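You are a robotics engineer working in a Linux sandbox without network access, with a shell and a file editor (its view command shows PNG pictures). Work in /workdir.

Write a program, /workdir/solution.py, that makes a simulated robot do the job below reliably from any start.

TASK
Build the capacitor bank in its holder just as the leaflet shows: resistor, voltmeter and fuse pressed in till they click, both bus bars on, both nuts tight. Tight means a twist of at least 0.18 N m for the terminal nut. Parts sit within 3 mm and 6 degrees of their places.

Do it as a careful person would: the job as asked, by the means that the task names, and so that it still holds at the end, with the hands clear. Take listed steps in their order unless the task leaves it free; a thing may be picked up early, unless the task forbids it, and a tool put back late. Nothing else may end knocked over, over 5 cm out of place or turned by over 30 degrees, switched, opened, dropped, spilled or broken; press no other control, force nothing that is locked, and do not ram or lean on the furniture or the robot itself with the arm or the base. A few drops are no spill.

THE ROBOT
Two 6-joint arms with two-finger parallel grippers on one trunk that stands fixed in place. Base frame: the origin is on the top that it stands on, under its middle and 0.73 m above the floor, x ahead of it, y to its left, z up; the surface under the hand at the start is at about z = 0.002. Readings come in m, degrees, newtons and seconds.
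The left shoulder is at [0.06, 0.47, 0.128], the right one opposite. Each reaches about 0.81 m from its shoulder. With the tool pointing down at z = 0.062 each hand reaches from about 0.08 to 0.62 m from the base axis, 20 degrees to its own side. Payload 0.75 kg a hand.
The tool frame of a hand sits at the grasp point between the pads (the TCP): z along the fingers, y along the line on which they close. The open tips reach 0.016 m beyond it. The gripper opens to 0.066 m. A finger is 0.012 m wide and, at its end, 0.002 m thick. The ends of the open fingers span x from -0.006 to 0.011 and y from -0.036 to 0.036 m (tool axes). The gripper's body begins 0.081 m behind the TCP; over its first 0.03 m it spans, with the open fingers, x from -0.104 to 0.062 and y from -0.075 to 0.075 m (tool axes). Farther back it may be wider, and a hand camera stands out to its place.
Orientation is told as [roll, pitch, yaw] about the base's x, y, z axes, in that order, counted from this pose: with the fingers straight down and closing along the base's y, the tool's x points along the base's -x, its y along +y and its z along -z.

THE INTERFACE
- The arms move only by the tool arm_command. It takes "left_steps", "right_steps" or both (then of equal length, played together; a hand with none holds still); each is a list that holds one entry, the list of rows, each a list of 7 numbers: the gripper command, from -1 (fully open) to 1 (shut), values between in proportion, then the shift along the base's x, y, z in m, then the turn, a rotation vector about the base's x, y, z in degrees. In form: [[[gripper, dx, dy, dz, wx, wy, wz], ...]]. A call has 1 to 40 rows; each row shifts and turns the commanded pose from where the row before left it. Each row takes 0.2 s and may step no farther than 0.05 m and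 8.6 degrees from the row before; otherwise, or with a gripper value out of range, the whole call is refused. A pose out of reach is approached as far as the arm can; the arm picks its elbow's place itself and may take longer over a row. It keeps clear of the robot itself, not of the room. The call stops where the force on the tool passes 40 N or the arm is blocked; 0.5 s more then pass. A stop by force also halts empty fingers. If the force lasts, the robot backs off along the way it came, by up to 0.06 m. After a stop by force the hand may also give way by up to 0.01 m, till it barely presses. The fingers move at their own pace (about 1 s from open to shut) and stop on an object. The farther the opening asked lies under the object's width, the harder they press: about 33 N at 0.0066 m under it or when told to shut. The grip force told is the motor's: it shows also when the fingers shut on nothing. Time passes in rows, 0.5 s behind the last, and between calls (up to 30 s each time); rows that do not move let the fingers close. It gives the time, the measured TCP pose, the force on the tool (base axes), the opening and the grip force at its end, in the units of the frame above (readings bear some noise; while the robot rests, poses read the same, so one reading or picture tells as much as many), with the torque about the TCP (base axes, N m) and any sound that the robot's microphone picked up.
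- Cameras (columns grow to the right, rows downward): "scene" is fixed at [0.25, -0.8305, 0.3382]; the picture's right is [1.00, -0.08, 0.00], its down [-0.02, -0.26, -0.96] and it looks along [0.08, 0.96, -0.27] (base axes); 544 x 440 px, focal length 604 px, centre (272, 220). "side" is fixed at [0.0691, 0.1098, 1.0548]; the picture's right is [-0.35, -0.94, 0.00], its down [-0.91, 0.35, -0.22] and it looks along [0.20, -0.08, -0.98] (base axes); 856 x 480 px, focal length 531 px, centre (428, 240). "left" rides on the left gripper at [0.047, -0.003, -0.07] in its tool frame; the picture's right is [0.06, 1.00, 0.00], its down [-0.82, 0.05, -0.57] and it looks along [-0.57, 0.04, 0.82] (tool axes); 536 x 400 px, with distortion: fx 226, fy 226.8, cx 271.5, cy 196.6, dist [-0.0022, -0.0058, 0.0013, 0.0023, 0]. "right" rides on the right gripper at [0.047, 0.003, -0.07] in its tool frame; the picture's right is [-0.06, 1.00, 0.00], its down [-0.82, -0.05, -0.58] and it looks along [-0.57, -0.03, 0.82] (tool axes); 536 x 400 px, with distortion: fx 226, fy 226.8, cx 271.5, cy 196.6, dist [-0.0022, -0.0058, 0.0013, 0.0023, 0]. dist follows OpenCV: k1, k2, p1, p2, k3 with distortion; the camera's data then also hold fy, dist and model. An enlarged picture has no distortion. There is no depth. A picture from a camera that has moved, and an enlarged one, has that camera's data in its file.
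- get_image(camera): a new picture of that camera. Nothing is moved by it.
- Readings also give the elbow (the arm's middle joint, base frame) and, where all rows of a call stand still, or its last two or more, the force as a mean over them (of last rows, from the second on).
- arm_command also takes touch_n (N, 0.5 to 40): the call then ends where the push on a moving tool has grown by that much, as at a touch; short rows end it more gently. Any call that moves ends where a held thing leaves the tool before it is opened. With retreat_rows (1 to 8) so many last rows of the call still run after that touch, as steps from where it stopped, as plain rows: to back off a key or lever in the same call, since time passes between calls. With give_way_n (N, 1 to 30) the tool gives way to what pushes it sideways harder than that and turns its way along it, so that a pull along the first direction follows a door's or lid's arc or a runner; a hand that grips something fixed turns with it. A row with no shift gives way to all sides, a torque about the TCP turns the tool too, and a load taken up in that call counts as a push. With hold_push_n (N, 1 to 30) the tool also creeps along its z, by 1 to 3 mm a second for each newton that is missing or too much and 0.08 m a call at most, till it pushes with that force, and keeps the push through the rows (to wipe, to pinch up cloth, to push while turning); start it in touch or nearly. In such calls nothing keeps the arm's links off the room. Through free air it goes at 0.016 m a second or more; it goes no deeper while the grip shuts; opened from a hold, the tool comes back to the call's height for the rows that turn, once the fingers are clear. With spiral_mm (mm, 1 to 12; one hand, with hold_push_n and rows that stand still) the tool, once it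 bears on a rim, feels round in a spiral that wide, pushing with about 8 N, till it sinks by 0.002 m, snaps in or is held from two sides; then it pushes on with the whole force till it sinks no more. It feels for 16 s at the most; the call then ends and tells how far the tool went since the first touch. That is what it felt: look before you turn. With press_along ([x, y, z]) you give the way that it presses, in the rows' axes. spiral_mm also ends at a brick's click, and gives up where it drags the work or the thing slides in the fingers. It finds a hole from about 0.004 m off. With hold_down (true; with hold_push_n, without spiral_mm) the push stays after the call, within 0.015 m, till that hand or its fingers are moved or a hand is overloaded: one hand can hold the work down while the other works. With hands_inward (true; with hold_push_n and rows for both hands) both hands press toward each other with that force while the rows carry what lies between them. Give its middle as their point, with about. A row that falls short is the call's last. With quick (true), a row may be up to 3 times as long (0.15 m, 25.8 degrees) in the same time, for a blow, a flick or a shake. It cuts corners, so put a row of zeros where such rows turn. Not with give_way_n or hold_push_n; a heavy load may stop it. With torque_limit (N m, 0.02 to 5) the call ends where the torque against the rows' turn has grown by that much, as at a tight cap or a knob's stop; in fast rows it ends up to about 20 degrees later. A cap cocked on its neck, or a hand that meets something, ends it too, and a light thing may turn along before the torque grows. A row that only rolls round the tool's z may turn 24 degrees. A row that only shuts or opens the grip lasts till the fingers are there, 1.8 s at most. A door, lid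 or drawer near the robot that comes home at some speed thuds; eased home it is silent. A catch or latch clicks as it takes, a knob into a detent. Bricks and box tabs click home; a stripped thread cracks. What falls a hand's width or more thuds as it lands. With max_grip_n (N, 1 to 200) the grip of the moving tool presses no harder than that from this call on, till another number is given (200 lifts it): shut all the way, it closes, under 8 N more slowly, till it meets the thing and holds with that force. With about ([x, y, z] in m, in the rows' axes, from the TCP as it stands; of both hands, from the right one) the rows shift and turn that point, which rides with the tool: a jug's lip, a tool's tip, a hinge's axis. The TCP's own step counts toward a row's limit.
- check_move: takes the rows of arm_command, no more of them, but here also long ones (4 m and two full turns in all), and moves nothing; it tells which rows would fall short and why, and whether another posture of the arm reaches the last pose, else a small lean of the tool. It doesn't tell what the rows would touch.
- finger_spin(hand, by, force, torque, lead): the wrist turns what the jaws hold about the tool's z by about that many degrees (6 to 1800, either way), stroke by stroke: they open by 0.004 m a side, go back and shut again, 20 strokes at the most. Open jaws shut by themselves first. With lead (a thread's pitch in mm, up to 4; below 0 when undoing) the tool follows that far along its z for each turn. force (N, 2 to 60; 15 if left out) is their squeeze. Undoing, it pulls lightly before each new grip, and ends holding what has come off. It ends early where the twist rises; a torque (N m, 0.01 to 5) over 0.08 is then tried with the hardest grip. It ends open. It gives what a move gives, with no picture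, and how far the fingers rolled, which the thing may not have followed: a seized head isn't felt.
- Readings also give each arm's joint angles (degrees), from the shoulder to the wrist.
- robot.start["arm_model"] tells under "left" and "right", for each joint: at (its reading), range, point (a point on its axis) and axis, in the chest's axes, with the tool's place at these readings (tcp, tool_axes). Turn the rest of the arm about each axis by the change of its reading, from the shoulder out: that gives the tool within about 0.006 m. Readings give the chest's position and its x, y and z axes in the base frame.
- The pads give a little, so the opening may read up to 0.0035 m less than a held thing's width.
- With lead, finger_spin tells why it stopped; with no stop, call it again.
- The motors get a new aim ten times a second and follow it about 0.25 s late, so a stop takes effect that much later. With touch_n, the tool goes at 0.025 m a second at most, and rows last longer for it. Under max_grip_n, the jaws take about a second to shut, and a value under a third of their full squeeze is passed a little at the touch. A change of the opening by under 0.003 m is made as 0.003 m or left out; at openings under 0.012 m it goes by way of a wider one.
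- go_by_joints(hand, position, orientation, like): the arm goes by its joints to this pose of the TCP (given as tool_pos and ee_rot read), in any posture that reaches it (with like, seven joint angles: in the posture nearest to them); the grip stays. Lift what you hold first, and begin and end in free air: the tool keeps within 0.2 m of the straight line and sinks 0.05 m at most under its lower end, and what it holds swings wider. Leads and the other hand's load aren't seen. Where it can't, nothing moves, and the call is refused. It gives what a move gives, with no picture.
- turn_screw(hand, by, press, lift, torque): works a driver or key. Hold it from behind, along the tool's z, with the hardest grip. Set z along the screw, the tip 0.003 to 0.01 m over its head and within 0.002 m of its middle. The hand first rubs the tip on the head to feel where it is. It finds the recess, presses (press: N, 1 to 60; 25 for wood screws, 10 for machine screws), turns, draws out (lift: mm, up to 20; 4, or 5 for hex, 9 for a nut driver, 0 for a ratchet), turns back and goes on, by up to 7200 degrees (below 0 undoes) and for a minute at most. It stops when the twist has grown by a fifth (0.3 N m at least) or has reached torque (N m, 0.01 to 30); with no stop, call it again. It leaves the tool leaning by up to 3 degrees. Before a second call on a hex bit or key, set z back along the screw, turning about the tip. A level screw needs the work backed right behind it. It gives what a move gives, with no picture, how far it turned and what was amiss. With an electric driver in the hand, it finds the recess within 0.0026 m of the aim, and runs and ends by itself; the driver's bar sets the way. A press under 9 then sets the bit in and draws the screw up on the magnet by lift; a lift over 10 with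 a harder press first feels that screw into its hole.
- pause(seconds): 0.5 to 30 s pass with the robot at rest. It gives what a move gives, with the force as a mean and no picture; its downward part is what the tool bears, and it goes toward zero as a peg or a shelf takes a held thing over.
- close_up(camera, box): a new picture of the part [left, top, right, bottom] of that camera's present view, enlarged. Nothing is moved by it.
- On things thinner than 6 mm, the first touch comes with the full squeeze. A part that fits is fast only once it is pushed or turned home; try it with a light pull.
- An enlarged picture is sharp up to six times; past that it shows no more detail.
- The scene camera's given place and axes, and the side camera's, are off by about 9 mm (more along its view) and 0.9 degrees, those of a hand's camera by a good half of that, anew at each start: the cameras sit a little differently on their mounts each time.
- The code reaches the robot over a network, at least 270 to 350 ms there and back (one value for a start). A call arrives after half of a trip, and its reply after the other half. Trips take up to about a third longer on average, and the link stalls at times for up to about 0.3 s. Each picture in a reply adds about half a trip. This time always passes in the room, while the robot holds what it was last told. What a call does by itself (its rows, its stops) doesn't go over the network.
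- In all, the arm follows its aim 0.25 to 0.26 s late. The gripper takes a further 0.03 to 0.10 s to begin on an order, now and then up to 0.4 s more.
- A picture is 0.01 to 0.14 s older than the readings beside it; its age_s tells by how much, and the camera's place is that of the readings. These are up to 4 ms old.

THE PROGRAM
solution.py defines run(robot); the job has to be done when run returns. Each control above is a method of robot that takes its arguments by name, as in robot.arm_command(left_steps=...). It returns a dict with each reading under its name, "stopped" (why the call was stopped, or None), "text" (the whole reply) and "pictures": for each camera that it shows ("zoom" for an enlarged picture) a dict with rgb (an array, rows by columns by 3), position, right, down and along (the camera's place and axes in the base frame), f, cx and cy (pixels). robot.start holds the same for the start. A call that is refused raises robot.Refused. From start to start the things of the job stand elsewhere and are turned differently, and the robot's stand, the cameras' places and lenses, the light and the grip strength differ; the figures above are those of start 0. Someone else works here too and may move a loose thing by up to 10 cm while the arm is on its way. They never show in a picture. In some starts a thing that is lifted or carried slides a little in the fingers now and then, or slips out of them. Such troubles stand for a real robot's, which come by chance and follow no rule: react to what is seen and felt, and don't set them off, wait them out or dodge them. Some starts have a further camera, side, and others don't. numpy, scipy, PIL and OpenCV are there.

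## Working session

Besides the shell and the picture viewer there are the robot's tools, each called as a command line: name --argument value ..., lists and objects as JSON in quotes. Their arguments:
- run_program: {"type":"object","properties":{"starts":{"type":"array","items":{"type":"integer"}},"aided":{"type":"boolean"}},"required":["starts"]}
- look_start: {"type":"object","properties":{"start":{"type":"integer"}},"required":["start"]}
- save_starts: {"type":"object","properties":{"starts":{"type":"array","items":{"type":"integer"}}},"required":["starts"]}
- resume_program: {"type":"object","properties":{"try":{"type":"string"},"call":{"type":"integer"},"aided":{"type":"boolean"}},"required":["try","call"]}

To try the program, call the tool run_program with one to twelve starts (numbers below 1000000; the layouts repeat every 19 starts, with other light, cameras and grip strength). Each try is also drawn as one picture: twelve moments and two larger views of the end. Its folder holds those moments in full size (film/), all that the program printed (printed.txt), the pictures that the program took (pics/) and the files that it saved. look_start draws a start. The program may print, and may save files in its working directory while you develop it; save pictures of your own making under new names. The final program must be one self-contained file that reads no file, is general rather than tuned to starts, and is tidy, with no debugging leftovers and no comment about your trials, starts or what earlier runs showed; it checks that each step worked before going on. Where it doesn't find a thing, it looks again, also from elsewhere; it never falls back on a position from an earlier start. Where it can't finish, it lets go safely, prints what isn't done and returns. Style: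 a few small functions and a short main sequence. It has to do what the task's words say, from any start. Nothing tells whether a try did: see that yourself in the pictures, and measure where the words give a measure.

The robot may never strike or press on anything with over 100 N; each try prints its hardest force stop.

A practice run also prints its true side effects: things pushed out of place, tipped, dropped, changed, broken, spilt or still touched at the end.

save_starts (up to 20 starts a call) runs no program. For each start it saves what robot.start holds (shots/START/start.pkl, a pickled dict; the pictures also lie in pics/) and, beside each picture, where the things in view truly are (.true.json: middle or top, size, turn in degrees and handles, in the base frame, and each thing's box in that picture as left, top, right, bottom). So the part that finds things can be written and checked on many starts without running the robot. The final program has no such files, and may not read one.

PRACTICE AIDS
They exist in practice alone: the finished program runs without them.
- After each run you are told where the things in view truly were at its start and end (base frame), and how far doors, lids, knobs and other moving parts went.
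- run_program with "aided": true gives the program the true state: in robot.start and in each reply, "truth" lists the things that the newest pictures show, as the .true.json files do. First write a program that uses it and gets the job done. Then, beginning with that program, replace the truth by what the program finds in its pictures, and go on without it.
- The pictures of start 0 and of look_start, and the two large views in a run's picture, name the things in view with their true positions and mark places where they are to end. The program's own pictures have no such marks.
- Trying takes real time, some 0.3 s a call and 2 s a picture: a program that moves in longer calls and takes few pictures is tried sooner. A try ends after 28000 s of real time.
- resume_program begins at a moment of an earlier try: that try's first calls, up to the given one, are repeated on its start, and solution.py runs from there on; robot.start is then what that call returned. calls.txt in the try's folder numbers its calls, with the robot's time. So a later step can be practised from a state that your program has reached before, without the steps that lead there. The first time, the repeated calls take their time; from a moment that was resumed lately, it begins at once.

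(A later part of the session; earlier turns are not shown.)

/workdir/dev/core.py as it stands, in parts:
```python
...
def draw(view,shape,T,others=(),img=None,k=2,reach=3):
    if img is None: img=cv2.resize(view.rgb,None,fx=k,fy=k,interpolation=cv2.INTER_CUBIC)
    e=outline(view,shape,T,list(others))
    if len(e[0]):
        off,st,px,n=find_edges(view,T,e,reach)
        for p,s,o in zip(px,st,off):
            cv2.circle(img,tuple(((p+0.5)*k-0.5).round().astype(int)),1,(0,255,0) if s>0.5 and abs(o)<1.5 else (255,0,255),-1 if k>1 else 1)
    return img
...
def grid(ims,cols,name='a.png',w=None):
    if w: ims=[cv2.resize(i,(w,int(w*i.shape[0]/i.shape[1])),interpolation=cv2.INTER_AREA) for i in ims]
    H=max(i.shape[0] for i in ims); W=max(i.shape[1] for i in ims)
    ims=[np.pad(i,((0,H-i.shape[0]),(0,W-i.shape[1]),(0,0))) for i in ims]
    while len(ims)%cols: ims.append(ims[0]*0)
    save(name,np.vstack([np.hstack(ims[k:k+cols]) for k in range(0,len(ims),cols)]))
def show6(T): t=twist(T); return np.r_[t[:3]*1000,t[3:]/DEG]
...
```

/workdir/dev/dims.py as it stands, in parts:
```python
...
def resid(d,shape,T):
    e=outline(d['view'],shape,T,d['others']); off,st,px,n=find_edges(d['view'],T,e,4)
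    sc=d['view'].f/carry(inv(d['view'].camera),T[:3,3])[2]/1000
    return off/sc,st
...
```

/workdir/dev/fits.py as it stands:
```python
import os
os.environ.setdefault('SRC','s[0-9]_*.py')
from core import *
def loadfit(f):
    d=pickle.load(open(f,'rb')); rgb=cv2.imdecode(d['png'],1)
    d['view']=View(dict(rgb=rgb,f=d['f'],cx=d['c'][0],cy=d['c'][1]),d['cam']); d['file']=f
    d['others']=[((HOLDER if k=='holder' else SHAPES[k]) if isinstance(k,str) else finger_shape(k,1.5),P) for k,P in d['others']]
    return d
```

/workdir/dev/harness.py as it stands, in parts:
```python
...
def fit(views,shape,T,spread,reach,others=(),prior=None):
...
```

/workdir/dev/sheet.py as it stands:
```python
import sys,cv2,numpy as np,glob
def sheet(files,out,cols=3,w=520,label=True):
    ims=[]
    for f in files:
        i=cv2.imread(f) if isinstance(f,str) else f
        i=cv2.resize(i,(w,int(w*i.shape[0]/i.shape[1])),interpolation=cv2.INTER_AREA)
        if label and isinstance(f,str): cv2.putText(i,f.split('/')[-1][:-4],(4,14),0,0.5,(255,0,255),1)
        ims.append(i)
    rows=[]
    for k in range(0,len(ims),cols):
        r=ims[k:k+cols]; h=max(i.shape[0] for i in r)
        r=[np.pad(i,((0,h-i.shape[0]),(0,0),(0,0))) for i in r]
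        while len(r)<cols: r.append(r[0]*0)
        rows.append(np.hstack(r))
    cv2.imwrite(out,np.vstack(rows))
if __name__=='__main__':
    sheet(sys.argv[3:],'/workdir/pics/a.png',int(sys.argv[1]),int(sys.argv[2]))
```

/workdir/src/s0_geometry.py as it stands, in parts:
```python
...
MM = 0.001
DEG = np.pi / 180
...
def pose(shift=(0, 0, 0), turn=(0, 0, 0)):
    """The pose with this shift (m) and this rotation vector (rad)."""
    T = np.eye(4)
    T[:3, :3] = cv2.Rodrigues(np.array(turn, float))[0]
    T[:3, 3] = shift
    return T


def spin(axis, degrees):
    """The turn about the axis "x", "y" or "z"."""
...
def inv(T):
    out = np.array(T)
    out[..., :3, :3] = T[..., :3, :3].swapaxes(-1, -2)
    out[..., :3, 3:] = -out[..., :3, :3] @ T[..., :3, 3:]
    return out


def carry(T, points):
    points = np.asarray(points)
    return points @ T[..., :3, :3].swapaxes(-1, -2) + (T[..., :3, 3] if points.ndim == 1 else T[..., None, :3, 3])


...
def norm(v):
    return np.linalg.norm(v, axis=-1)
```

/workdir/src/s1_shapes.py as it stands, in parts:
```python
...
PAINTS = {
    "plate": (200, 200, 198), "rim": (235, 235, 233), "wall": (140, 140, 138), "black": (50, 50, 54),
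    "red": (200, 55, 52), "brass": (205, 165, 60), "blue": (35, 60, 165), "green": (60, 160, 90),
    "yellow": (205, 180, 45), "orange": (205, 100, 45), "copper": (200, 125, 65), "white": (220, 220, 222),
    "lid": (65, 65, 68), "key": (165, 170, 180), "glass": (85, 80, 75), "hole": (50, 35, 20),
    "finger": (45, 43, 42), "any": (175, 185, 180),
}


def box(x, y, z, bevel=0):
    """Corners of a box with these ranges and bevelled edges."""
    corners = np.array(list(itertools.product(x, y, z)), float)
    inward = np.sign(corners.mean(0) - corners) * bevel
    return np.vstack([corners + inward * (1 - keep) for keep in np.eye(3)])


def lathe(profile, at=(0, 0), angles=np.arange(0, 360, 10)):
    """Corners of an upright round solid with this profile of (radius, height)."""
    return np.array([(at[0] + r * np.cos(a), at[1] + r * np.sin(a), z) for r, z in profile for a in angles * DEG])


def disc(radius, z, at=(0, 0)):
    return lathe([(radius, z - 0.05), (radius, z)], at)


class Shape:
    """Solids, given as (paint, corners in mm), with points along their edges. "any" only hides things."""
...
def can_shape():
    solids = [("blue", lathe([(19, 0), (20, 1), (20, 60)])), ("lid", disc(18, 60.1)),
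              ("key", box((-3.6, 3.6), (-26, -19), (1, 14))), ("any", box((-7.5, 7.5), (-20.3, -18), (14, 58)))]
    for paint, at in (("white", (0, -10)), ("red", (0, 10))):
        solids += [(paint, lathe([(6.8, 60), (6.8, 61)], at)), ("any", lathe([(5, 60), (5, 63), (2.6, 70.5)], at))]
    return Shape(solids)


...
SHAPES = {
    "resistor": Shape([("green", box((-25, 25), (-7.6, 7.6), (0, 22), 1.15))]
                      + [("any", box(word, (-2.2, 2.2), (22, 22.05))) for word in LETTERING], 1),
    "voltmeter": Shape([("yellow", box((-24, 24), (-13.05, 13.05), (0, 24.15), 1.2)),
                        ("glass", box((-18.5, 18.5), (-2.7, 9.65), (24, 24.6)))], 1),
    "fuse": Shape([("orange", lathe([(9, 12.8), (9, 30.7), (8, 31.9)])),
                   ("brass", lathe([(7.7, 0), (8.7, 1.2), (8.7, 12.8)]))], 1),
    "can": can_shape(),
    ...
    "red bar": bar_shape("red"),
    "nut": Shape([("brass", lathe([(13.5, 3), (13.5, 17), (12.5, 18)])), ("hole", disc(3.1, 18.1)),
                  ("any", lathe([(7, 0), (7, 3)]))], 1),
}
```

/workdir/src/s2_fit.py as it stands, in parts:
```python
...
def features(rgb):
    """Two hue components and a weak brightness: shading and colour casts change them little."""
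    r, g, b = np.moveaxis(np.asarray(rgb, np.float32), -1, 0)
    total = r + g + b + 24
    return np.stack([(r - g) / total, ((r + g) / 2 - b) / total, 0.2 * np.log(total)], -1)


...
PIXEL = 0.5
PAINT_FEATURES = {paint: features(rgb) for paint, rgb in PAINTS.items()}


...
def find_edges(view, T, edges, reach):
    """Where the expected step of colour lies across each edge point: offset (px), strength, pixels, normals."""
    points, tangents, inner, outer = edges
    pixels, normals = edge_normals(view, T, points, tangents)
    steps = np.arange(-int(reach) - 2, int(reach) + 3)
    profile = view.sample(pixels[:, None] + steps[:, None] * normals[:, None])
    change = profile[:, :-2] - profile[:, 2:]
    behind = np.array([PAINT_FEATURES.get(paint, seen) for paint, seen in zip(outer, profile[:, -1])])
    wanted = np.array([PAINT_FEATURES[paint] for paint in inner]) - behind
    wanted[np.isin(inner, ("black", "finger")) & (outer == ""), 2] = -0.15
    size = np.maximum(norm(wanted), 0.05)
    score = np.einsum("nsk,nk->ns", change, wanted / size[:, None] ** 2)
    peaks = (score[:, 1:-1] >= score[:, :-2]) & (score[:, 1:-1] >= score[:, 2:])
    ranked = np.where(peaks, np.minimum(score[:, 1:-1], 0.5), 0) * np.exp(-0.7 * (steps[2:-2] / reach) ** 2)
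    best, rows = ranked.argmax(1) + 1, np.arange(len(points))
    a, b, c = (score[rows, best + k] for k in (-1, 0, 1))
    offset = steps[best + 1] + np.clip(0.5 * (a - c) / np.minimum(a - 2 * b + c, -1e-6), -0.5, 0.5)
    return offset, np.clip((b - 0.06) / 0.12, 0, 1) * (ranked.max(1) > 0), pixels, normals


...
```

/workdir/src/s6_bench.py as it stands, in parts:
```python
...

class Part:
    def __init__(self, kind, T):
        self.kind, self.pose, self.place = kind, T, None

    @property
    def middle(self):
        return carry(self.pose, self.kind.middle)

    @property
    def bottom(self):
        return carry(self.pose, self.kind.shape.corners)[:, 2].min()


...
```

View /workdir/pics/a.png

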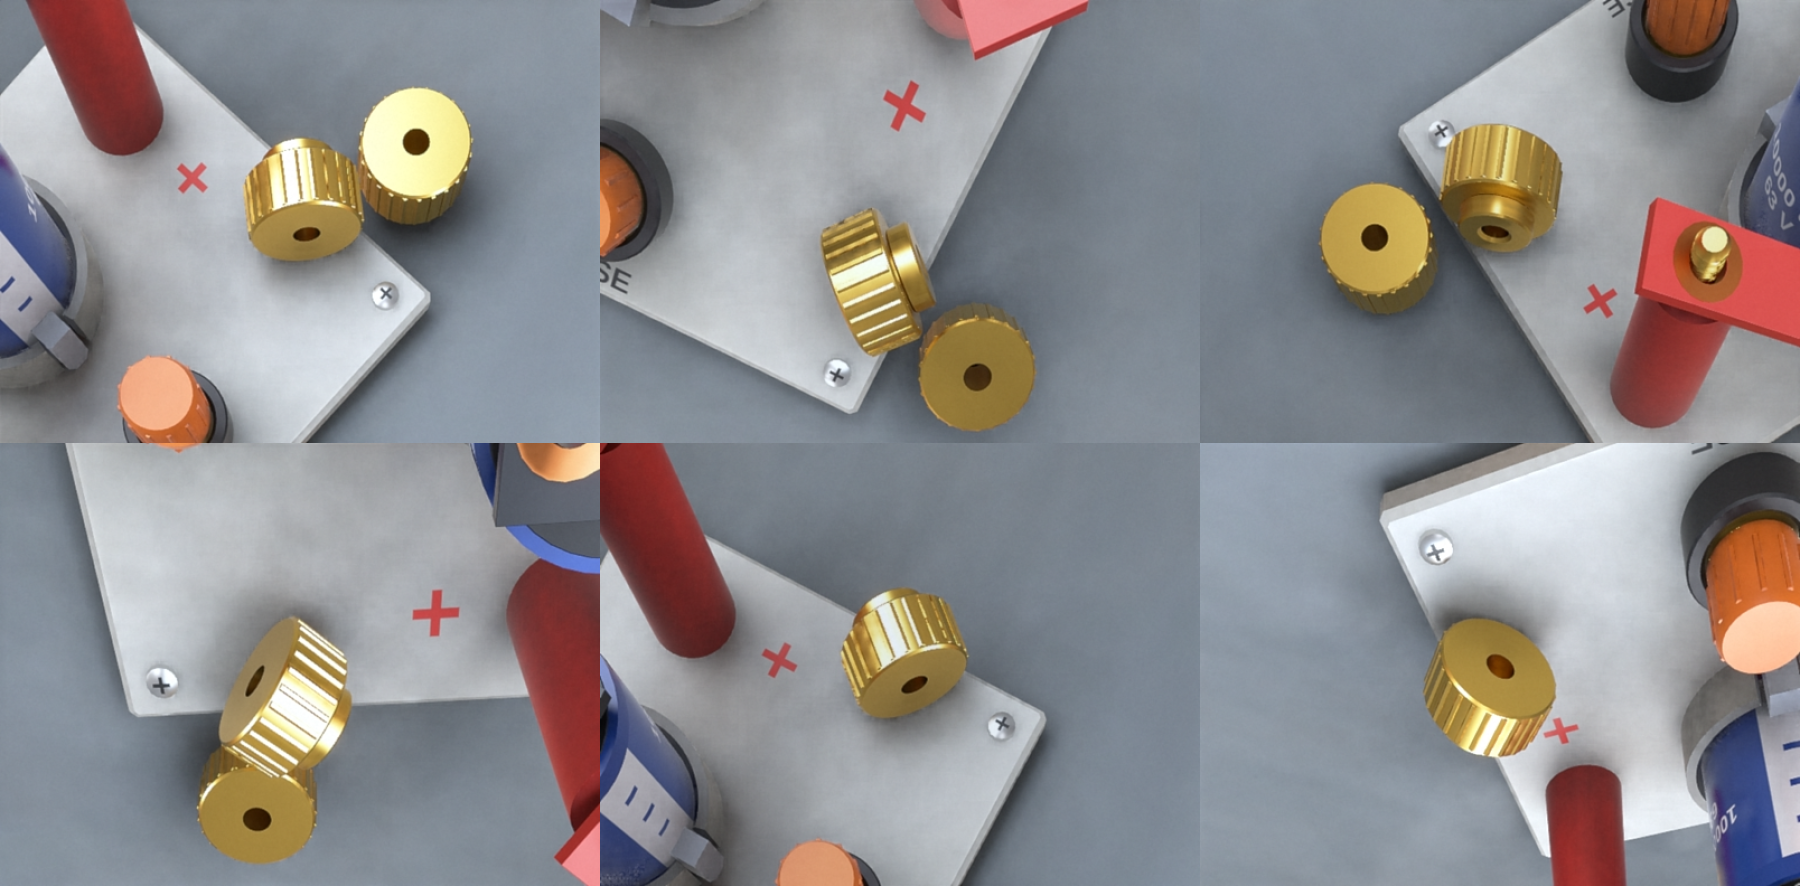

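```bash
cd /workdir; awk '/\[646 /,/\[687 /' runs/018_start2/log.txt | cut -c1-200 | grep -v "GLIM\|likest\|fit examine" | head -60; cat > dev/q1.py <<'E'
from dims import *
ns=[555,579,607,646,687,711,717,743,787]
D=[loadfit(f'/workdir/runs/018_start2/fits/{n}_nut.pkl') for n in ns]
def nut(P):
    return Shape([("brass",lathe([(P['r']-P['v'],P['z0']),(P['r'],P['z0']+P['s']),(P['r'],P['H']-P['t']),(P['r']-P['u'],P['H'])])),("hole",disc(P['h'],P['H']+.05)),("brass",lathe([(P['hub']-.6,0),(P['hub'],.6),(P['hub'],P['z0'])]))],1)
P=dict(r=13.4,z0=5,s=1,v=.7,t=1.5,u=1,h=3.1,H=18,hub=8)
V=[d['view'] for d in D]
best=[]
for yaw in range(0,360,30):
    T=pose((.3295,-.1365,.0235))@spin('z',yaw)@spin('x',90)@pose((0,0,-.009))
    T,s,_=fit(V,nut(P),T,[.01]*3+[.3]*3,.006); best.append((s,T))
s,T=max(best,key=lambda b:b[0]); print(s,T)
def cost(P):
    sh=nut(P); T2,s,_=fit(V,sh,T,[.01]*3+[.3]*3,.001); c=[]
    for d in D:
        T3,s,_=fit([d['view']],sh,T2,[.0003]*3+[.005]*3,.001)
        d['others']=[]; r,st=resid(d,sh,T3); c.append(np.sum(st*np.minimum(abs(r),.4))/st.sum())
    return np.mean(c),T2
b=cost(P)[0]
for st in (.5,.2):
    for k in P:
        for sg in(1,-1):
            Q=dict(P); Q[k]=round(P[k]+sg*st,2); c,T2=cost(Q)
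            if c<b: b,P,T=c,Q,T2; break
    print(b,P,flush=True)
grid([draw(v,nut(P),T,k=1) for v in V[:6]],3,w=600)
E
cd dev; OMP_NUM_THREADS=1 python3 q1.py
```

```text
[646 1274.6] EXAMINE nut [ 331.4 -137.6    9.8] -> NO
[646 1274.6] EXAMINE nut [ 605.1 -103.    13.1] -> NO
[646 1274.6] MOVE nut cost 2.3 right lean -6>0 width 27 from [ 318.7 -164.9   15.3] to [ 382.3 -126.4   76.3] place 1
[648 1282.2]   fit look_at nut share 0.73 moved [-0.8 -1.6 -0.3 -3.7 -2.2  0. ] at [ 317.1 -165.8    6. ]
[650 1284.5]   fit look_at nut share 0.66 moved [ 0.4 -1.2 -1.4 -2.6 -1.8 -0.1] at [ 317.5 -166.9    4.6]
[653 1289.7]     trim miss [-1.   0.4  1.2] max 1.0 rot [-0.4  0.3 -0.1] z 11.9 lag [3.5 2.4 7.4] F [3.  3.5 2. ] short 0.9
[654 1291.2]     trim miss [-0.2  0.2  0.1] max 0.3 rot [-0.2 -0.3 -0.1] z 9.4 lag [3.6 2.4 7.8] F [3.6 4.3 0.4] short -0.3
[655 1292.8]     opening 0 -> 26.1 force 33.4 tool moved [ 0.1  0.1  0.4 -0.   0.1 -0. ]
[656 1294.7]       TRUTH terminal nut [ 314. -168.   31.] -119.0 1
[657 1294.7]   fit in_hand nut share 0.61 moved [-0.2 -1.4 -3.3  1.   0.   0.3] at [ 314.6 -171.5   21.1]
[657 1294.7] held [ 0.1  1.8  2.9 -1.1 -0.3 -0.5]
[659 1302.3]   fit in_hand nut share 0.59 moved [ 0.   0.1  0.5 -1.4  0.3  0.3] at [ 379.9 -125.5  108.2]
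[662 1305.7]   fit in_hand nut share 0.58 moved [ 0.1 -0.  -0.  -0.1 -0.2  0.2] at [ 385.3 -124.6   99.1]
[662 1305.7] held [ 0.   1.6  2.4  0.3 -0.4 -1. ]
[663 1305.7]   fit insert holder share 0.94 moved [-0.3  0.7  0.1  0.2  0.   0. ] at [373.5   8.9  10.1]
[664 1308.3]     trim miss [1.8 0.3 2. ] max 1.9 rot [-0.5  0.9  0. ] z 94.7 lag [0.2 1.6 9.4] F [1.5 2.4 1.6] short 1.1
[665 1309.6]     trim miss [ 0.1 -1.4  0.1] max 1.4 rot [-0.7  1.3 -0.1] z 90.2 lag [ 0.5  3.  10. ] F [4.4 4.9 3. ] short -0.6
[666 1310.9]     trim miss [-0.7  0.4 -0.9] max 0.8 rot [-0.2  1.3 -0. ] z 87.3 lag [ 1.2  2.4 11.2] F [4.9 5.5 2.6] short -1.2
[667 1312.2]     trim miss [-0.8  0.3  0.4] max 0.8 rot [-0.2  1.3 -0. ] z 87.1 lag [ 1.9  2.1 10.8] F [4.2 5.  2.4] short 0.3
[668 1313.4]     trim miss [ 0.6 -0.5  1.6] max 0.8 rot [-0.3  1.   0.1] z 86.8 lag [1.2 2.7 9.6] F [1.  0.9 1.4] short 1.3
[669 1314.7]     trim miss [-0.4  0.3 -0.9] max 0.5 rot [-0.2  0.9  0.1] z 82.4 lag [ 1.8  2.4 11.1] F [-1.5 -1.4 -0.5] short -1.5
[670 1316.0]     trim miss [-0.1  0.5  1.7] max 0.6 rot [-0.1  0.9 -0.1] z 82.6 lag [1.8 1.9 9.5] F [1.9 1.2 3.1] short 1.5
[671 1317.3]     trim miss [-0.1  0.6  1.7] max 0.6 rot [-0.   0.9 -0.1] z 82.6 lag [1.9 1.4 8. ] F [1.4 1.8 3.7] short 1.5
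[672 1318.5]     trim miss [-0.1  0.6  1.5] max 0.6 rot [-0.   0.9 -0.1] z 82.4 lag [2.1 1.  6.7] F [1.8 2.4 6.8] short 1.3
[673 1319.8]     trim miss [0.  0.6 1.4] max 0.6 rot [-0.   0.6  0. ] z 82.3 lag [2.  0.5 5.6] F [ 5.6  6.4 12. ] short 1.1
[674 1321.1]     trim miss [0.2 0.6 1.4] max 0.7 rot [0.2 0.3 0.1] z 82.3 lag [ 1.9 -0.   4.4] F [ 5.4  7.4 12.4] short 1.2
[674 1321.1] CHECKPOINT nut on call 674
[675 1351.1]       TRUTH red bus bar [454. -46.  57.] -133.0 17
[675 1351.1]    * finger_spin the arm has no room for the strokes fingers rolled: 193.0 / strokes: 5 / stopped: the arm has no room for the strokes
[675 1351.1] spin (np.float64(0.03873313823314433), np.float64(-0.0009858231068025983)) [ 46.3  25.3  79.1   1.2  77.  172.9]
[676 1427.0]       TRUTH red bus bar [456. -47.  59.] -134.0 16
[676 1427.0]    * finger_spin None fingers rolled: 179.0 / strokes: 5
[676 1427.0] spin (np.float64(0.04105259991046272), np.float64(-0.00893292440181196)) [ 46.4  27.2  77.6   1.5  77.5 143.2]
[677 1513.1]    * finger_spin None fingers rolled: 247.0 / strokes: 6
[677 1513.1] spin (np.float64(0.03874604413494134), np.float64(-0.0065372008380325496)) [ 46.3  27.1  77.3   1.3  78.3 155.8]
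[678 1589.4]    * finger_spin None fingers rolled: 3.0 / strokes: 3
[678 1589.4] spin (np.float64(0.039715292413780065), np.float64(-0.020786159785594664)) [ 46.3  28.1  78.5   1.6  76.7 151.3]
[679 1591.0]     opening 37 -> 36.9 force 0.0 tool moved [ 0.6  0.3  0.3 -0.1  0.2 -0. ]
[681 1593.1]   fit look_at nut share 0.17 moved [-1.9  1.2  0.1 -0.2 -2.3  0.1] at [ 379.  -124.    55.7]
[681 1593.1] TROUBLE the nut is not where it was
[681 1593.1] CHECKPOINT nut call 681
0.4581029713153839 [[-0.65 -0.05 -0.76  0.33]
 [-0.76 -0.07  0.65 -0.14]
 [-0.08  1.    0.01  0.02]
 [ 0.    0.    0.    1.  ]]
0.14921155750020543 {'r': 13.9, 'z0': 5, 's': 1, 'v': 1.2, 't': 1.0, 'u': 0.5, 'h': 3.1, 'H': 18, 'hub': 8.5}
0.12015815773210768 {'r': 13.9, 'z0': 5, 's': 1.2, 'v': 1.0, 't': 1.2, 'u': 0.7, 'h': 3.1, 'H': 18.2, 'hub': 8.7}
```

View /workdir/pics/a.png

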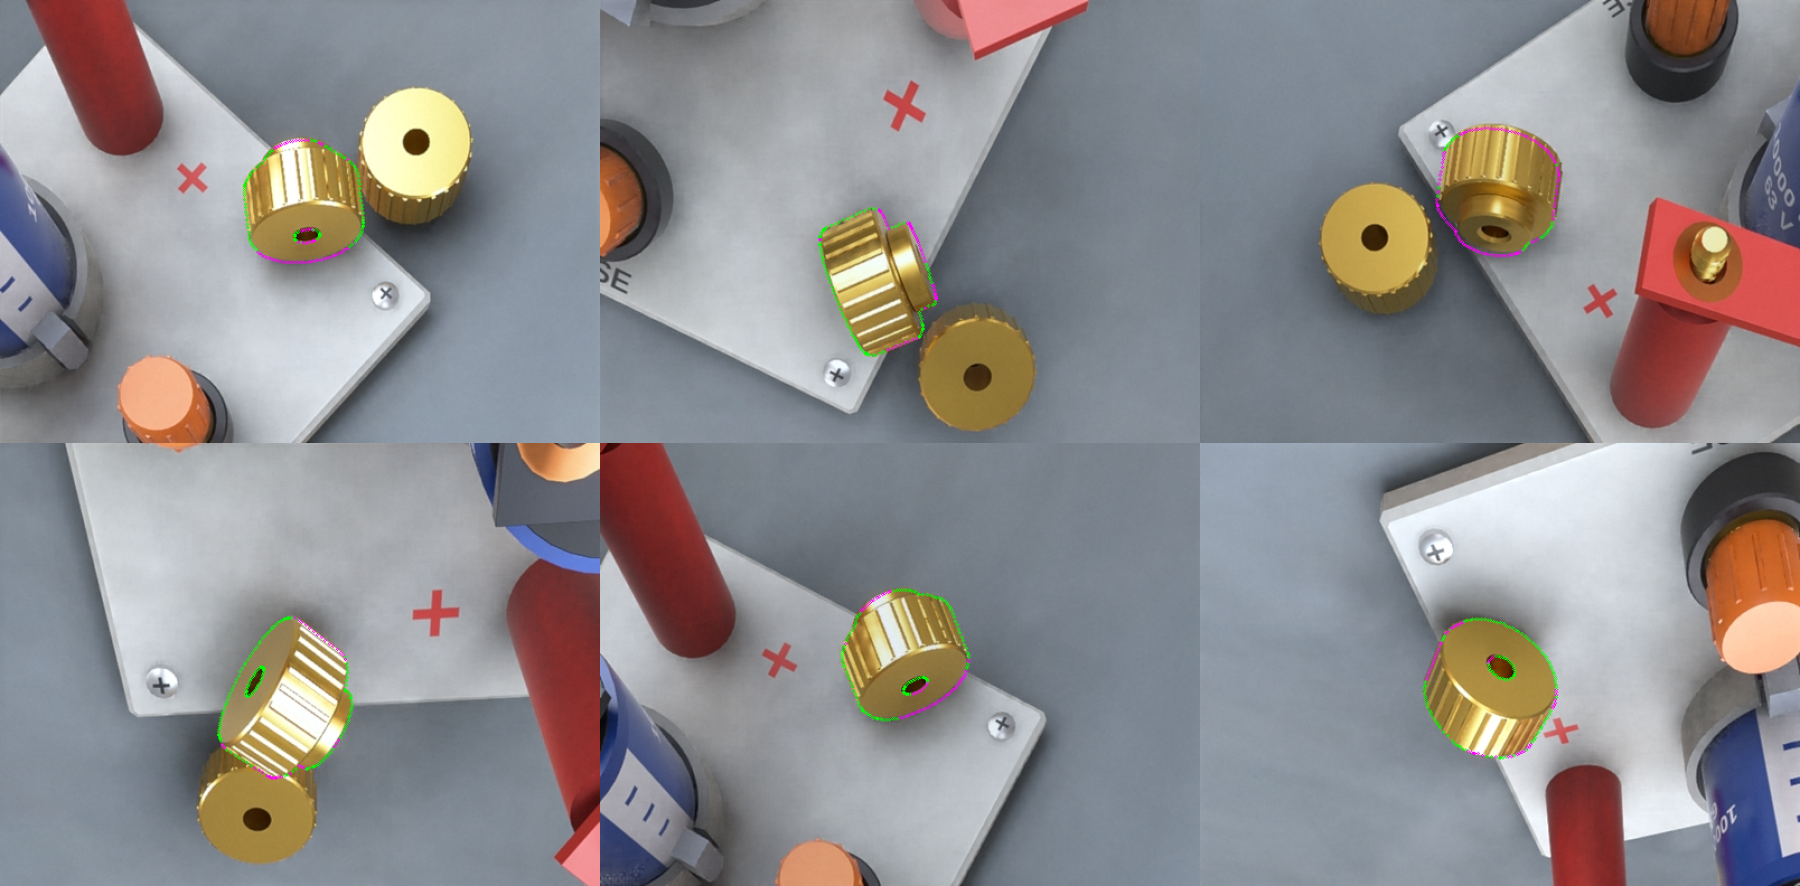

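```bash
cd /workdir/runs; grep "\[ 66 " 018_start2/log.txt; python3 ../dev/sheet.py 3 520 018_start0/fits/077_nut.jpg 018_start0/fits/079_nut.jpg 018_start2/fits/066_can.jpg
```

```text
[ 66  162.8]   likest 0.67
[ 66  162.8]   fit examine can share 0.48 moved [ 0.1 -0.2  0.1 -0.1 -0.1 -1. ] at [360.1 266.1   0.3]
[ 66  162.8] EXAMINE can [357.1 264.7  36.4] -> NO
```

View /workdir/pics/a.png

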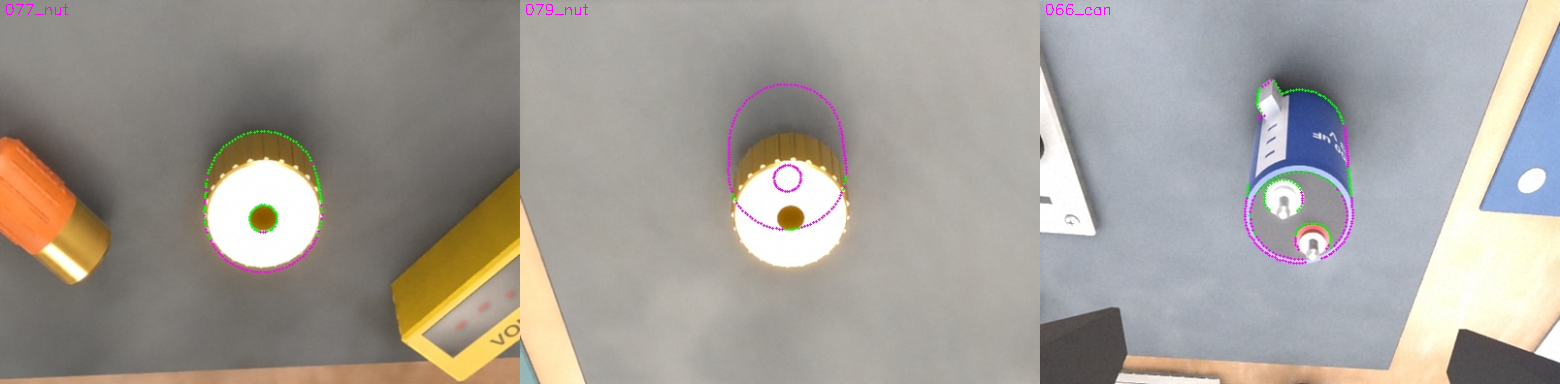

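```bash
cd /workdir; python3 - <<'E'
import re
def sub(f,a,b,n=1):
    s=open(f).read(); assert a in s,(f,a); open(f,'w').write(s.replace(a,b) if n==0 else s.replace(a,b,n))
f='src/s1_shapes.py'
sub(f,'''lathe([(19, 0), (20, 1), (20, 60)])), ("lid", disc(18, 60.1)),
              ("key", box((-3.6, 3.6), (-26, -19), (1, 14))), ("any", box((-7.5, 7.5), (-20.3, -18), (14, 58)))]''',
'''lathe([(18.65, 0), (20, 1.5), (20, 60)])), ("lid", disc(18, 60.15)),
              ("key", box((-3.7, 3.7), (-26, -19), (0, 14.6))), ("any", box((-7.5, 7.5), (-20.3, -18), (14.6, 58)))]''')
sub(f,'lathe([(6.8, 60), (6.8, 61)], at)','lathe([(7.05, 60), (7.05, 61.25)], at)')
sub(f,'''lathe([(9, 12.8), (9, 30.7), (8, 31.9)])),
                   ("brass", lathe([(7.7, 0), (8.7, 1.2), (8.7, 12.8)]))], 1),''','''lathe([(9, 12.5), (9, 30.5), (7.5, 32)])),
                   ("brass", lathe([(7.5, 0), (8.7, 1.2), (8.7, 12.5)]))], 1),''')
sub(f,'''Shape([("brass", lathe([(13.5, 3), (13.5, 17), (12.5, 18)])), ("hole", disc(3.1, 18.1)),
                  ("any", lathe([(7, 0), (7, 3)]))], 1),''','''Shape([("brass", lathe([(12.9, 5), (13.85, 6.2), (13.85, 16.6), (12.9, 18)])), ("hole", disc(3.2, 18.05)),
                  ("brass", lathe([(8.1, 0), (8.7, 0.6), (8.7, 5)])), ("hole", disc(3.2, 0))], 1),''')
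sub(f,'''"any": (175, 185, 180),
}''','''"any": (175, 185, 180),
}
SHEENS = {"brass": (255, 255, 250), "copper": (120, 50, 25), "blue": (130, 160, 210)}''')
f='src/s2_fit.py'
sub(f,'''PAINT_FEATURES = {paint: features(rgb) for paint, rgb in PAINTS.items()}''','''PAINT_FEATURES = {paint: features(rgb) for paint, rgb in PAINTS.items()}
PAINT_LOOKS = {paint: features([rgb, SHEENS.get(paint, rgb)]) for paint, rgb in PAINTS.items()}''')
sub(f,'''    wanted = np.array([PAINT_FEATURES[paint] for paint in inner]) - behind
    wanted[np.isin(inner, ("black", "finger")) & (outer == ""), 2] = -0.15
    size = np.maximum(norm(wanted), 0.05)
    score = np.einsum("nsk,nk->ns", change, wanted / size[:, None] ** 2)
''','''    looks = np.array([PAINT_LOOKS[paint] for paint in inner])
    wanted = looks - behind[:, None]
    wanted[np.isin(inner, ("black", "finger")) & (outer == ""), :, 2] = -0.15
    scores = np.einsum("nsk,nlk->lns", change, wanted / np.maximum(norm(wanted), 0.05)[..., None] ** 2)
    score = np.maximum(scores[0], scores[1] * np.exp(-(norm(profile[:, :-2] - looks[:, 1:]) / 0.15) ** 2))
''')
f='src/s6_bench.py'
sub(f,'''class Part:''','''def levelled(T):
    """The pose turned the least about its origin so that one of its axes is upright."""
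    axis = np.abs(T[2, :3]).argmax()
    up = T[:3, axis] * np.sign(T[2, axis])
    return pose(T[:3, 3]) @ pose(turn=np.cross(up, (0, 0, 1))) @ pose(-T[:3, 3]) @ T


class Part:''')
E
cat > dev/q2.py <<'E'
from fits import *
import collections
np.set_printoptions(precision=1,suppress=True)
for f in sorted(glob.glob('/workdir/runs/018*/fits/*.pkl'),key=lambda f:(f.split('_',2)[2],f)):
    if not any(k in f for k in sys.argv[1:]): continue
    d=loadfit(f); n=int(f.split('/')[-1][:3])
    if 'start2' in f and (n>540 and not 646<n<665) or 'start0' in f and 80<n<100: continue
    sh=SHAPES[d['name']]; T0=d['T']
    if d['who']=='in_hand': T,s,_=fit([d['view']],sh,T0,[3*MM]*3+[2*DEG]*3,d['reach'],d['others'])
    else: T,s,_=fit([d['view']],sh,T0,[4*MM]*3+[2*DEG]*3,d['reach'],d['others'],levelled(T0))
    print(f[18:-4],d['who'],f'{s:.2f}','tilt',np.degrees(np.arccos(abs(T[2,:3]).max())).round(1),'zmin',(carry(T,sh.corners)[:,2].min()*1000).round(1),'vs old',show6(inv(d['out'])@T))
E
cd dev; OMP_NUM_THREADS=1 python3 q2.py nut red_b black can
```

```text
start0/fits/059_black examine 0.95 tilt 1.2 zmin -3.2 vs old [-0.9 -1.9  4.2  2.3  1.5  0.6]
start2/fits/060_black examine 0.99 tilt 1.1 zmin 0.7 vs old [ 0.  -0.   0.  -0.6  0.  -0. ]
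start2/fits/448_black look_at 0.95 tilt 1.9 zmin 1.6 vs old [-0.  -0.   0.2  0.2  0.1  0. ]
start2/fits/450_black look_at 0.97 tilt 0.9 zmin 1.5 vs old [ 0.   0.1 -0.   2.3 -0.   0. ]
start2/fits/457_black in_hand 0.96 tilt 3.5 zmin 20.4 vs old [-0.   0.  -0.1  0.5 -0.  -0. ]
start2/fits/459_black in_hand 0.86 tilt 0.5 zmin 107.9 vs old [ 0.  -0.  -0.  -0.1 -0.   0. ]
start2/fits/462_black in_hand 0.81 tilt 0.3 zmin 97.6 vs old [-0.  -0.   0.1 -0.1  0.   0. ]
start2/fits/478_black look_at 0.59 tilt 0.9 zmin 72.2 vs old [ 0.1 -0.  -0.2 -0.3 -0.1  0. ]
start0/fits/062_can examine 0.95 tilt 0.2 zmin 3.6 vs old [-0.6 -0.   1.1 -0.1  0.1 -0.1]
start0/fits/064_can examine 0.88 tilt 0.2 zmin 3.0 vs old [ 0.4 -0.   0.6 -0.  -0.1  0.8]
start0/fits/066_can examine 0.98 tilt 0.3 zmin 3.1 vs old [ 0.3 -0.3  0.7 -0.1 -0.1  0.4]
start0/fits/068_can examine 0.99 tilt 0.1 zmin 3.2 vs old [-0.2 -0.4  0.9 -0.1 -0.1 -0.9]
start2/fits/062_can examine 0.78 tilt 0.1 zmin -0.8 vs old [-0.2  0.2  0.6 -0.   0.   1.8]
start2/fits/064_can examine 0.83 tilt 0.3 zmin -1.0 vs old [-0.2  0.2 -0.1  0.2  0.2 -0.9]
start2/fits/066_can examine 0.73 tilt 0.3 zmin 2.2 vs old [-0.4 -0.7  2.   0.1 -0.1 -0.7]
start2/fits/068_can examine 0.86 tilt 0.4 zmin -0.1 vs old [-0.2 -0.1  0.5 -0.  -0.1  1.2]
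start2/fits/100_can examine 1.00 tilt 0.1 zmin 2.0 vs old [ 0.2  0.4  1.  -0.1 -0.   1.7]
start2/fits/286_can look_at 0.98 tilt 0.1 zmin 1.9 vs old [ 0.1  0.   0.1  0.  -0.1  0.8]
start2/fits/288_can look_at 0.98 tilt 0.1 zmin 1.9 vs old [ 0.   0.   0.1  0.  -0.1  0.7]
start2/fits/295_can in_hand 0.88 tilt 0.6 zmin 21.1 vs old [-0.  -0.  -0.  -0.   0.1 -1. ]
start2/fits/297_can in_hand 0.92 tilt 0.3 zmin 106.3 vs old [-0.   0.   0.   0.1  0.1 -0.2]
start2/fits/300_can in_hand 0.86 tilt 1.1 zmin 39.4 vs old [ 0.3  0.3 -0.1  0.4 -0.2  0. ]
start2/fits/318_can look_at 0.97 tilt 0.3 zmin 9.5 vs old [-0.6 -0.3  0.3 -0.3  0.5 -0.1]
start2/fits/320_can look_at 0.81 tilt 1.1 zmin -1.0 vs old [ 0.  -0.   0.2 -0.  -0.1  0.3]
start2/fits/322_can look_at 0.72 tilt 0.3 zmin -0.2 vs old [-0.3  0.5  0.2  0.5  0.2 -0.8]
start2/fits/329_can in_hand 0.73 tilt 0.6 zmin 20.5 vs old [ 0.1  0.2 -0.   0.3 -0.  -0.4]
start2/fits/331_can in_hand 0.90 tilt 0.8 zmin 107.2 vs old [-0.1 -0.   0.   0.   0.1 -1.4]
start2/fits/334_can in_hand 0.78 tilt 0.6 zmin 35.0 vs old [ 0.1  0.2 -0.   0.2 -0.1 -0.6]
start2/fits/352_can look_at 0.92 tilt 0.4 zmin 9.6 vs old [ 0.2  0.1 -0.   0.1 -0.1 -0.5]
start2/fits/355_can look_at 1.00 tilt 0.2 zmin -1.3 vs old [-0.1  1.3  0.7  1.2  0.1  2. ]
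start2/fits/357_can look_at 1.00 tilt 0.3 zmin -1.4 vs old [ 0.   1.1  0.7  1.  -0.1  2. ]
start2/fits/364_can in_hand 0.82 tilt 0.3 zmin 21.2 vs old [-0.1  0.3  0.   0.3  0.1  1.2]
start2/fits/366_can in_hand 0.91 tilt 0.6 zmin 112.1 vs old [ 0.5  1.1  0.4  1.1 -0.5  1. ]
start2/fits/369_can in_hand 0.91 tilt 2.7 zmin 21.2 vs old [-0.8 -0.5 -0.2 -0.4  0.8 -0.6]
start2/fits/386_can look_at 1.00 tilt 0.3 zmin 10.2 vs old [-0.4  0.3  0.6  0.2  0.4 -2. ]
start2/fits/389_can look_at 0.85 tilt 1.1 zmin -0.8 vs old [ 0.7 -0.1 -0.2 -0.1 -0.7 -1.3]
start2/fits/391_can look_at 0.88 tilt 1.0 zmin -0.9 vs old [ 0.5 -0.  -0.1 -0.1 -0.5 -0.9]
start2/fits/398_can in_hand 0.79 tilt 0.7 zmin 13.0 vs old [-0.   0.1 -0.1  0.1  0.1  0.7]
start2/fits/400_can in_hand 0.79 tilt 0.4 zmin 108.2 vs old [ 0.1  0.  -0.  -0.   0.   0.1]
start2/fits/411_can look_at 0.78 tilt 0.9 zmin -0.9 vs old [ 0.3 -0.2  0.  -0.1 -0.3 -0.3]
start2/fits/414_can look_at 0.80 tilt 0.5 zmin -1.3 vs old [-0.7 -0.2 -0.1 -0.2  0.6  1. ]
start2/fits/416_can look_at 0.78 tilt 0.5 zmin -1.4 vs old [-0.4 -0.1  0.  -0.1  0.4  0.5]
start2/fits/423_can in_hand 0.71 tilt 1.8 zmin 11.8 vs old [ 0.   0.1 -0.   0.2 -0.1 -0.3]
start2/fits/425_can in_hand 0.90 tilt 2.0 zmin 110.1 vs old [ 0.1  0.   0.   0.  -0.1  0.6]
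start2/fits/428_can in_hand 0.86 tilt 0.3 zmin 40.4 vs old [-0.1  0.2 -0.1  0.2  0.   0.6]
start2/fits/445_can look_at 0.97 tilt 0.1 zmin 10.0 vs old [ 0.3  0.1  0.   0.1 -0.3 -0.1]
start0/fits/077_nut examine 0.91 tilt 0.8 zmin 4.0 vs old [-0.7 -0.1 -3.4 -0.5  7.  -0.2]
start0/fits/079_nut examine 0.07 tilt 0.0 zmin 0.1 vs old [ 0.   0.3 -0.2  0.1  0.1 -0. ]
start0/fits/107_nut examine 0.96 tilt 1.1 zmin 3.4 vs old [ 0.1 -1.7  1.7 -3.4 -0.5 -0.2]
start0/fits/109_nut examine 0.99 tilt 1.2 zmin 3.5 vs old [-0.6  2.8  3.2  3.5  0.7  0.3]
start2/fits/077_nut examine 0.97 tilt 0.5 zmin 4.0 vs old [ 0.7 -0.6 -2.1 -3.7 -4.4  0.5]
start2/fits/079_nut examine 0.99 tilt 1.2 zmin 4.9 vs old [ 0.3 -1.6  1.4 -3.3 -0.7  0.3]
start2/fits/512_nut look_at 0.82 tilt 0.7 zmin 3.5 vs old [ 0.  -0.4 -1.7 -2.  -1.4 -0.1]
start2/fits/514_nut look_at 0.88 tilt 1.1 zmin 3.6 vs old [ 0.3 -0.2 -0.9 -1.  -2.   0.2]
start2/fits/521_nut in_hand 0.89 tilt 2.2 zmin 19.7 vs old [ 1.2 -0.6  1.2 -1.5 -1.6 -0.4]
start2/fits/523_nut in_hand 0.85 tilt 1.8 zmin 107.4 vs old [ 1.2 -0.6  1.7 -1.5 -0.4  0. ]
start2/fits/526_nut in_hand 0.85 tilt 2.3 zmin 102.2 vs old [ 1.2 -0.8  1.8 -2.1 -0.3  0.3]
start2/fits/648_nut look_at 0.82 tilt 0.2 zmin 2.5 vs old [ 0.5 -0.8 -3.4 -0.1 -2.6 -0.4]
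start2/fits/650_nut look_at 0.85 tilt 0.7 zmin 2.8 vs old [ 0.1 -0.1 -1.6  1.8 -0.5 -0.1]
start2/fits/657_nut in_hand 0.76 tilt 2.4 zmin 21.9 vs old [ 0.2  1.1  1.2 -0.2 -0.5 -0.5]
start2/fits/659_nut in_hand 0.76 tilt 0.9 zmin 108.9 vs old [ 0.2  1.   0.9  1.1 -0.9 -0.3]
start2/fits/662_nut in_hand 0.86 tilt 1.8 zmin 100.0 vs old [ 0.1  1.   1.1  0.9 -0.7 -0.2]
start2/fits/057_red_b examine 1.00 tilt 1.0 zmin -1.5 vs old [ 0.1  0.  -0.   0.1  0.4  0.1]
start2/fits/481_red_b look_at 1.00 tilt 1.1 zmin -1.1 vs old [ 0.4 -0.   0.2  0.1  0.2  0. ]
start2/fits/483_red_b look_at 0.99 tilt 1.1 zmin -1.1 vs old [ 0.4 -0.   0.3  0.   0.2  0. ]
start2/fits/490_red_b in_hand 0.97 tilt 3.1 zmin 16.2 vs old [ 3.  -0.   0.  -0.8  1.1  0.1]
start2/fits/492_red_b in_hand 0.84 tilt 0.5 zmin 109.4 vs old [ 0.  -0.  -0.1 -0.2  0.  -0. ]
start2/fits/495_red_b in_hand 0.82 tilt 0.4 zmin 89.4 vs old [ 0.  -0.  -0.3 -0.3  0.1 -0. ]
start2/fits/510_red_b look_at 0.80 tilt 1.2 zmin 82.2 vs old [ 3.5  0.  -3.2  0.8  3.2  0.1]
```

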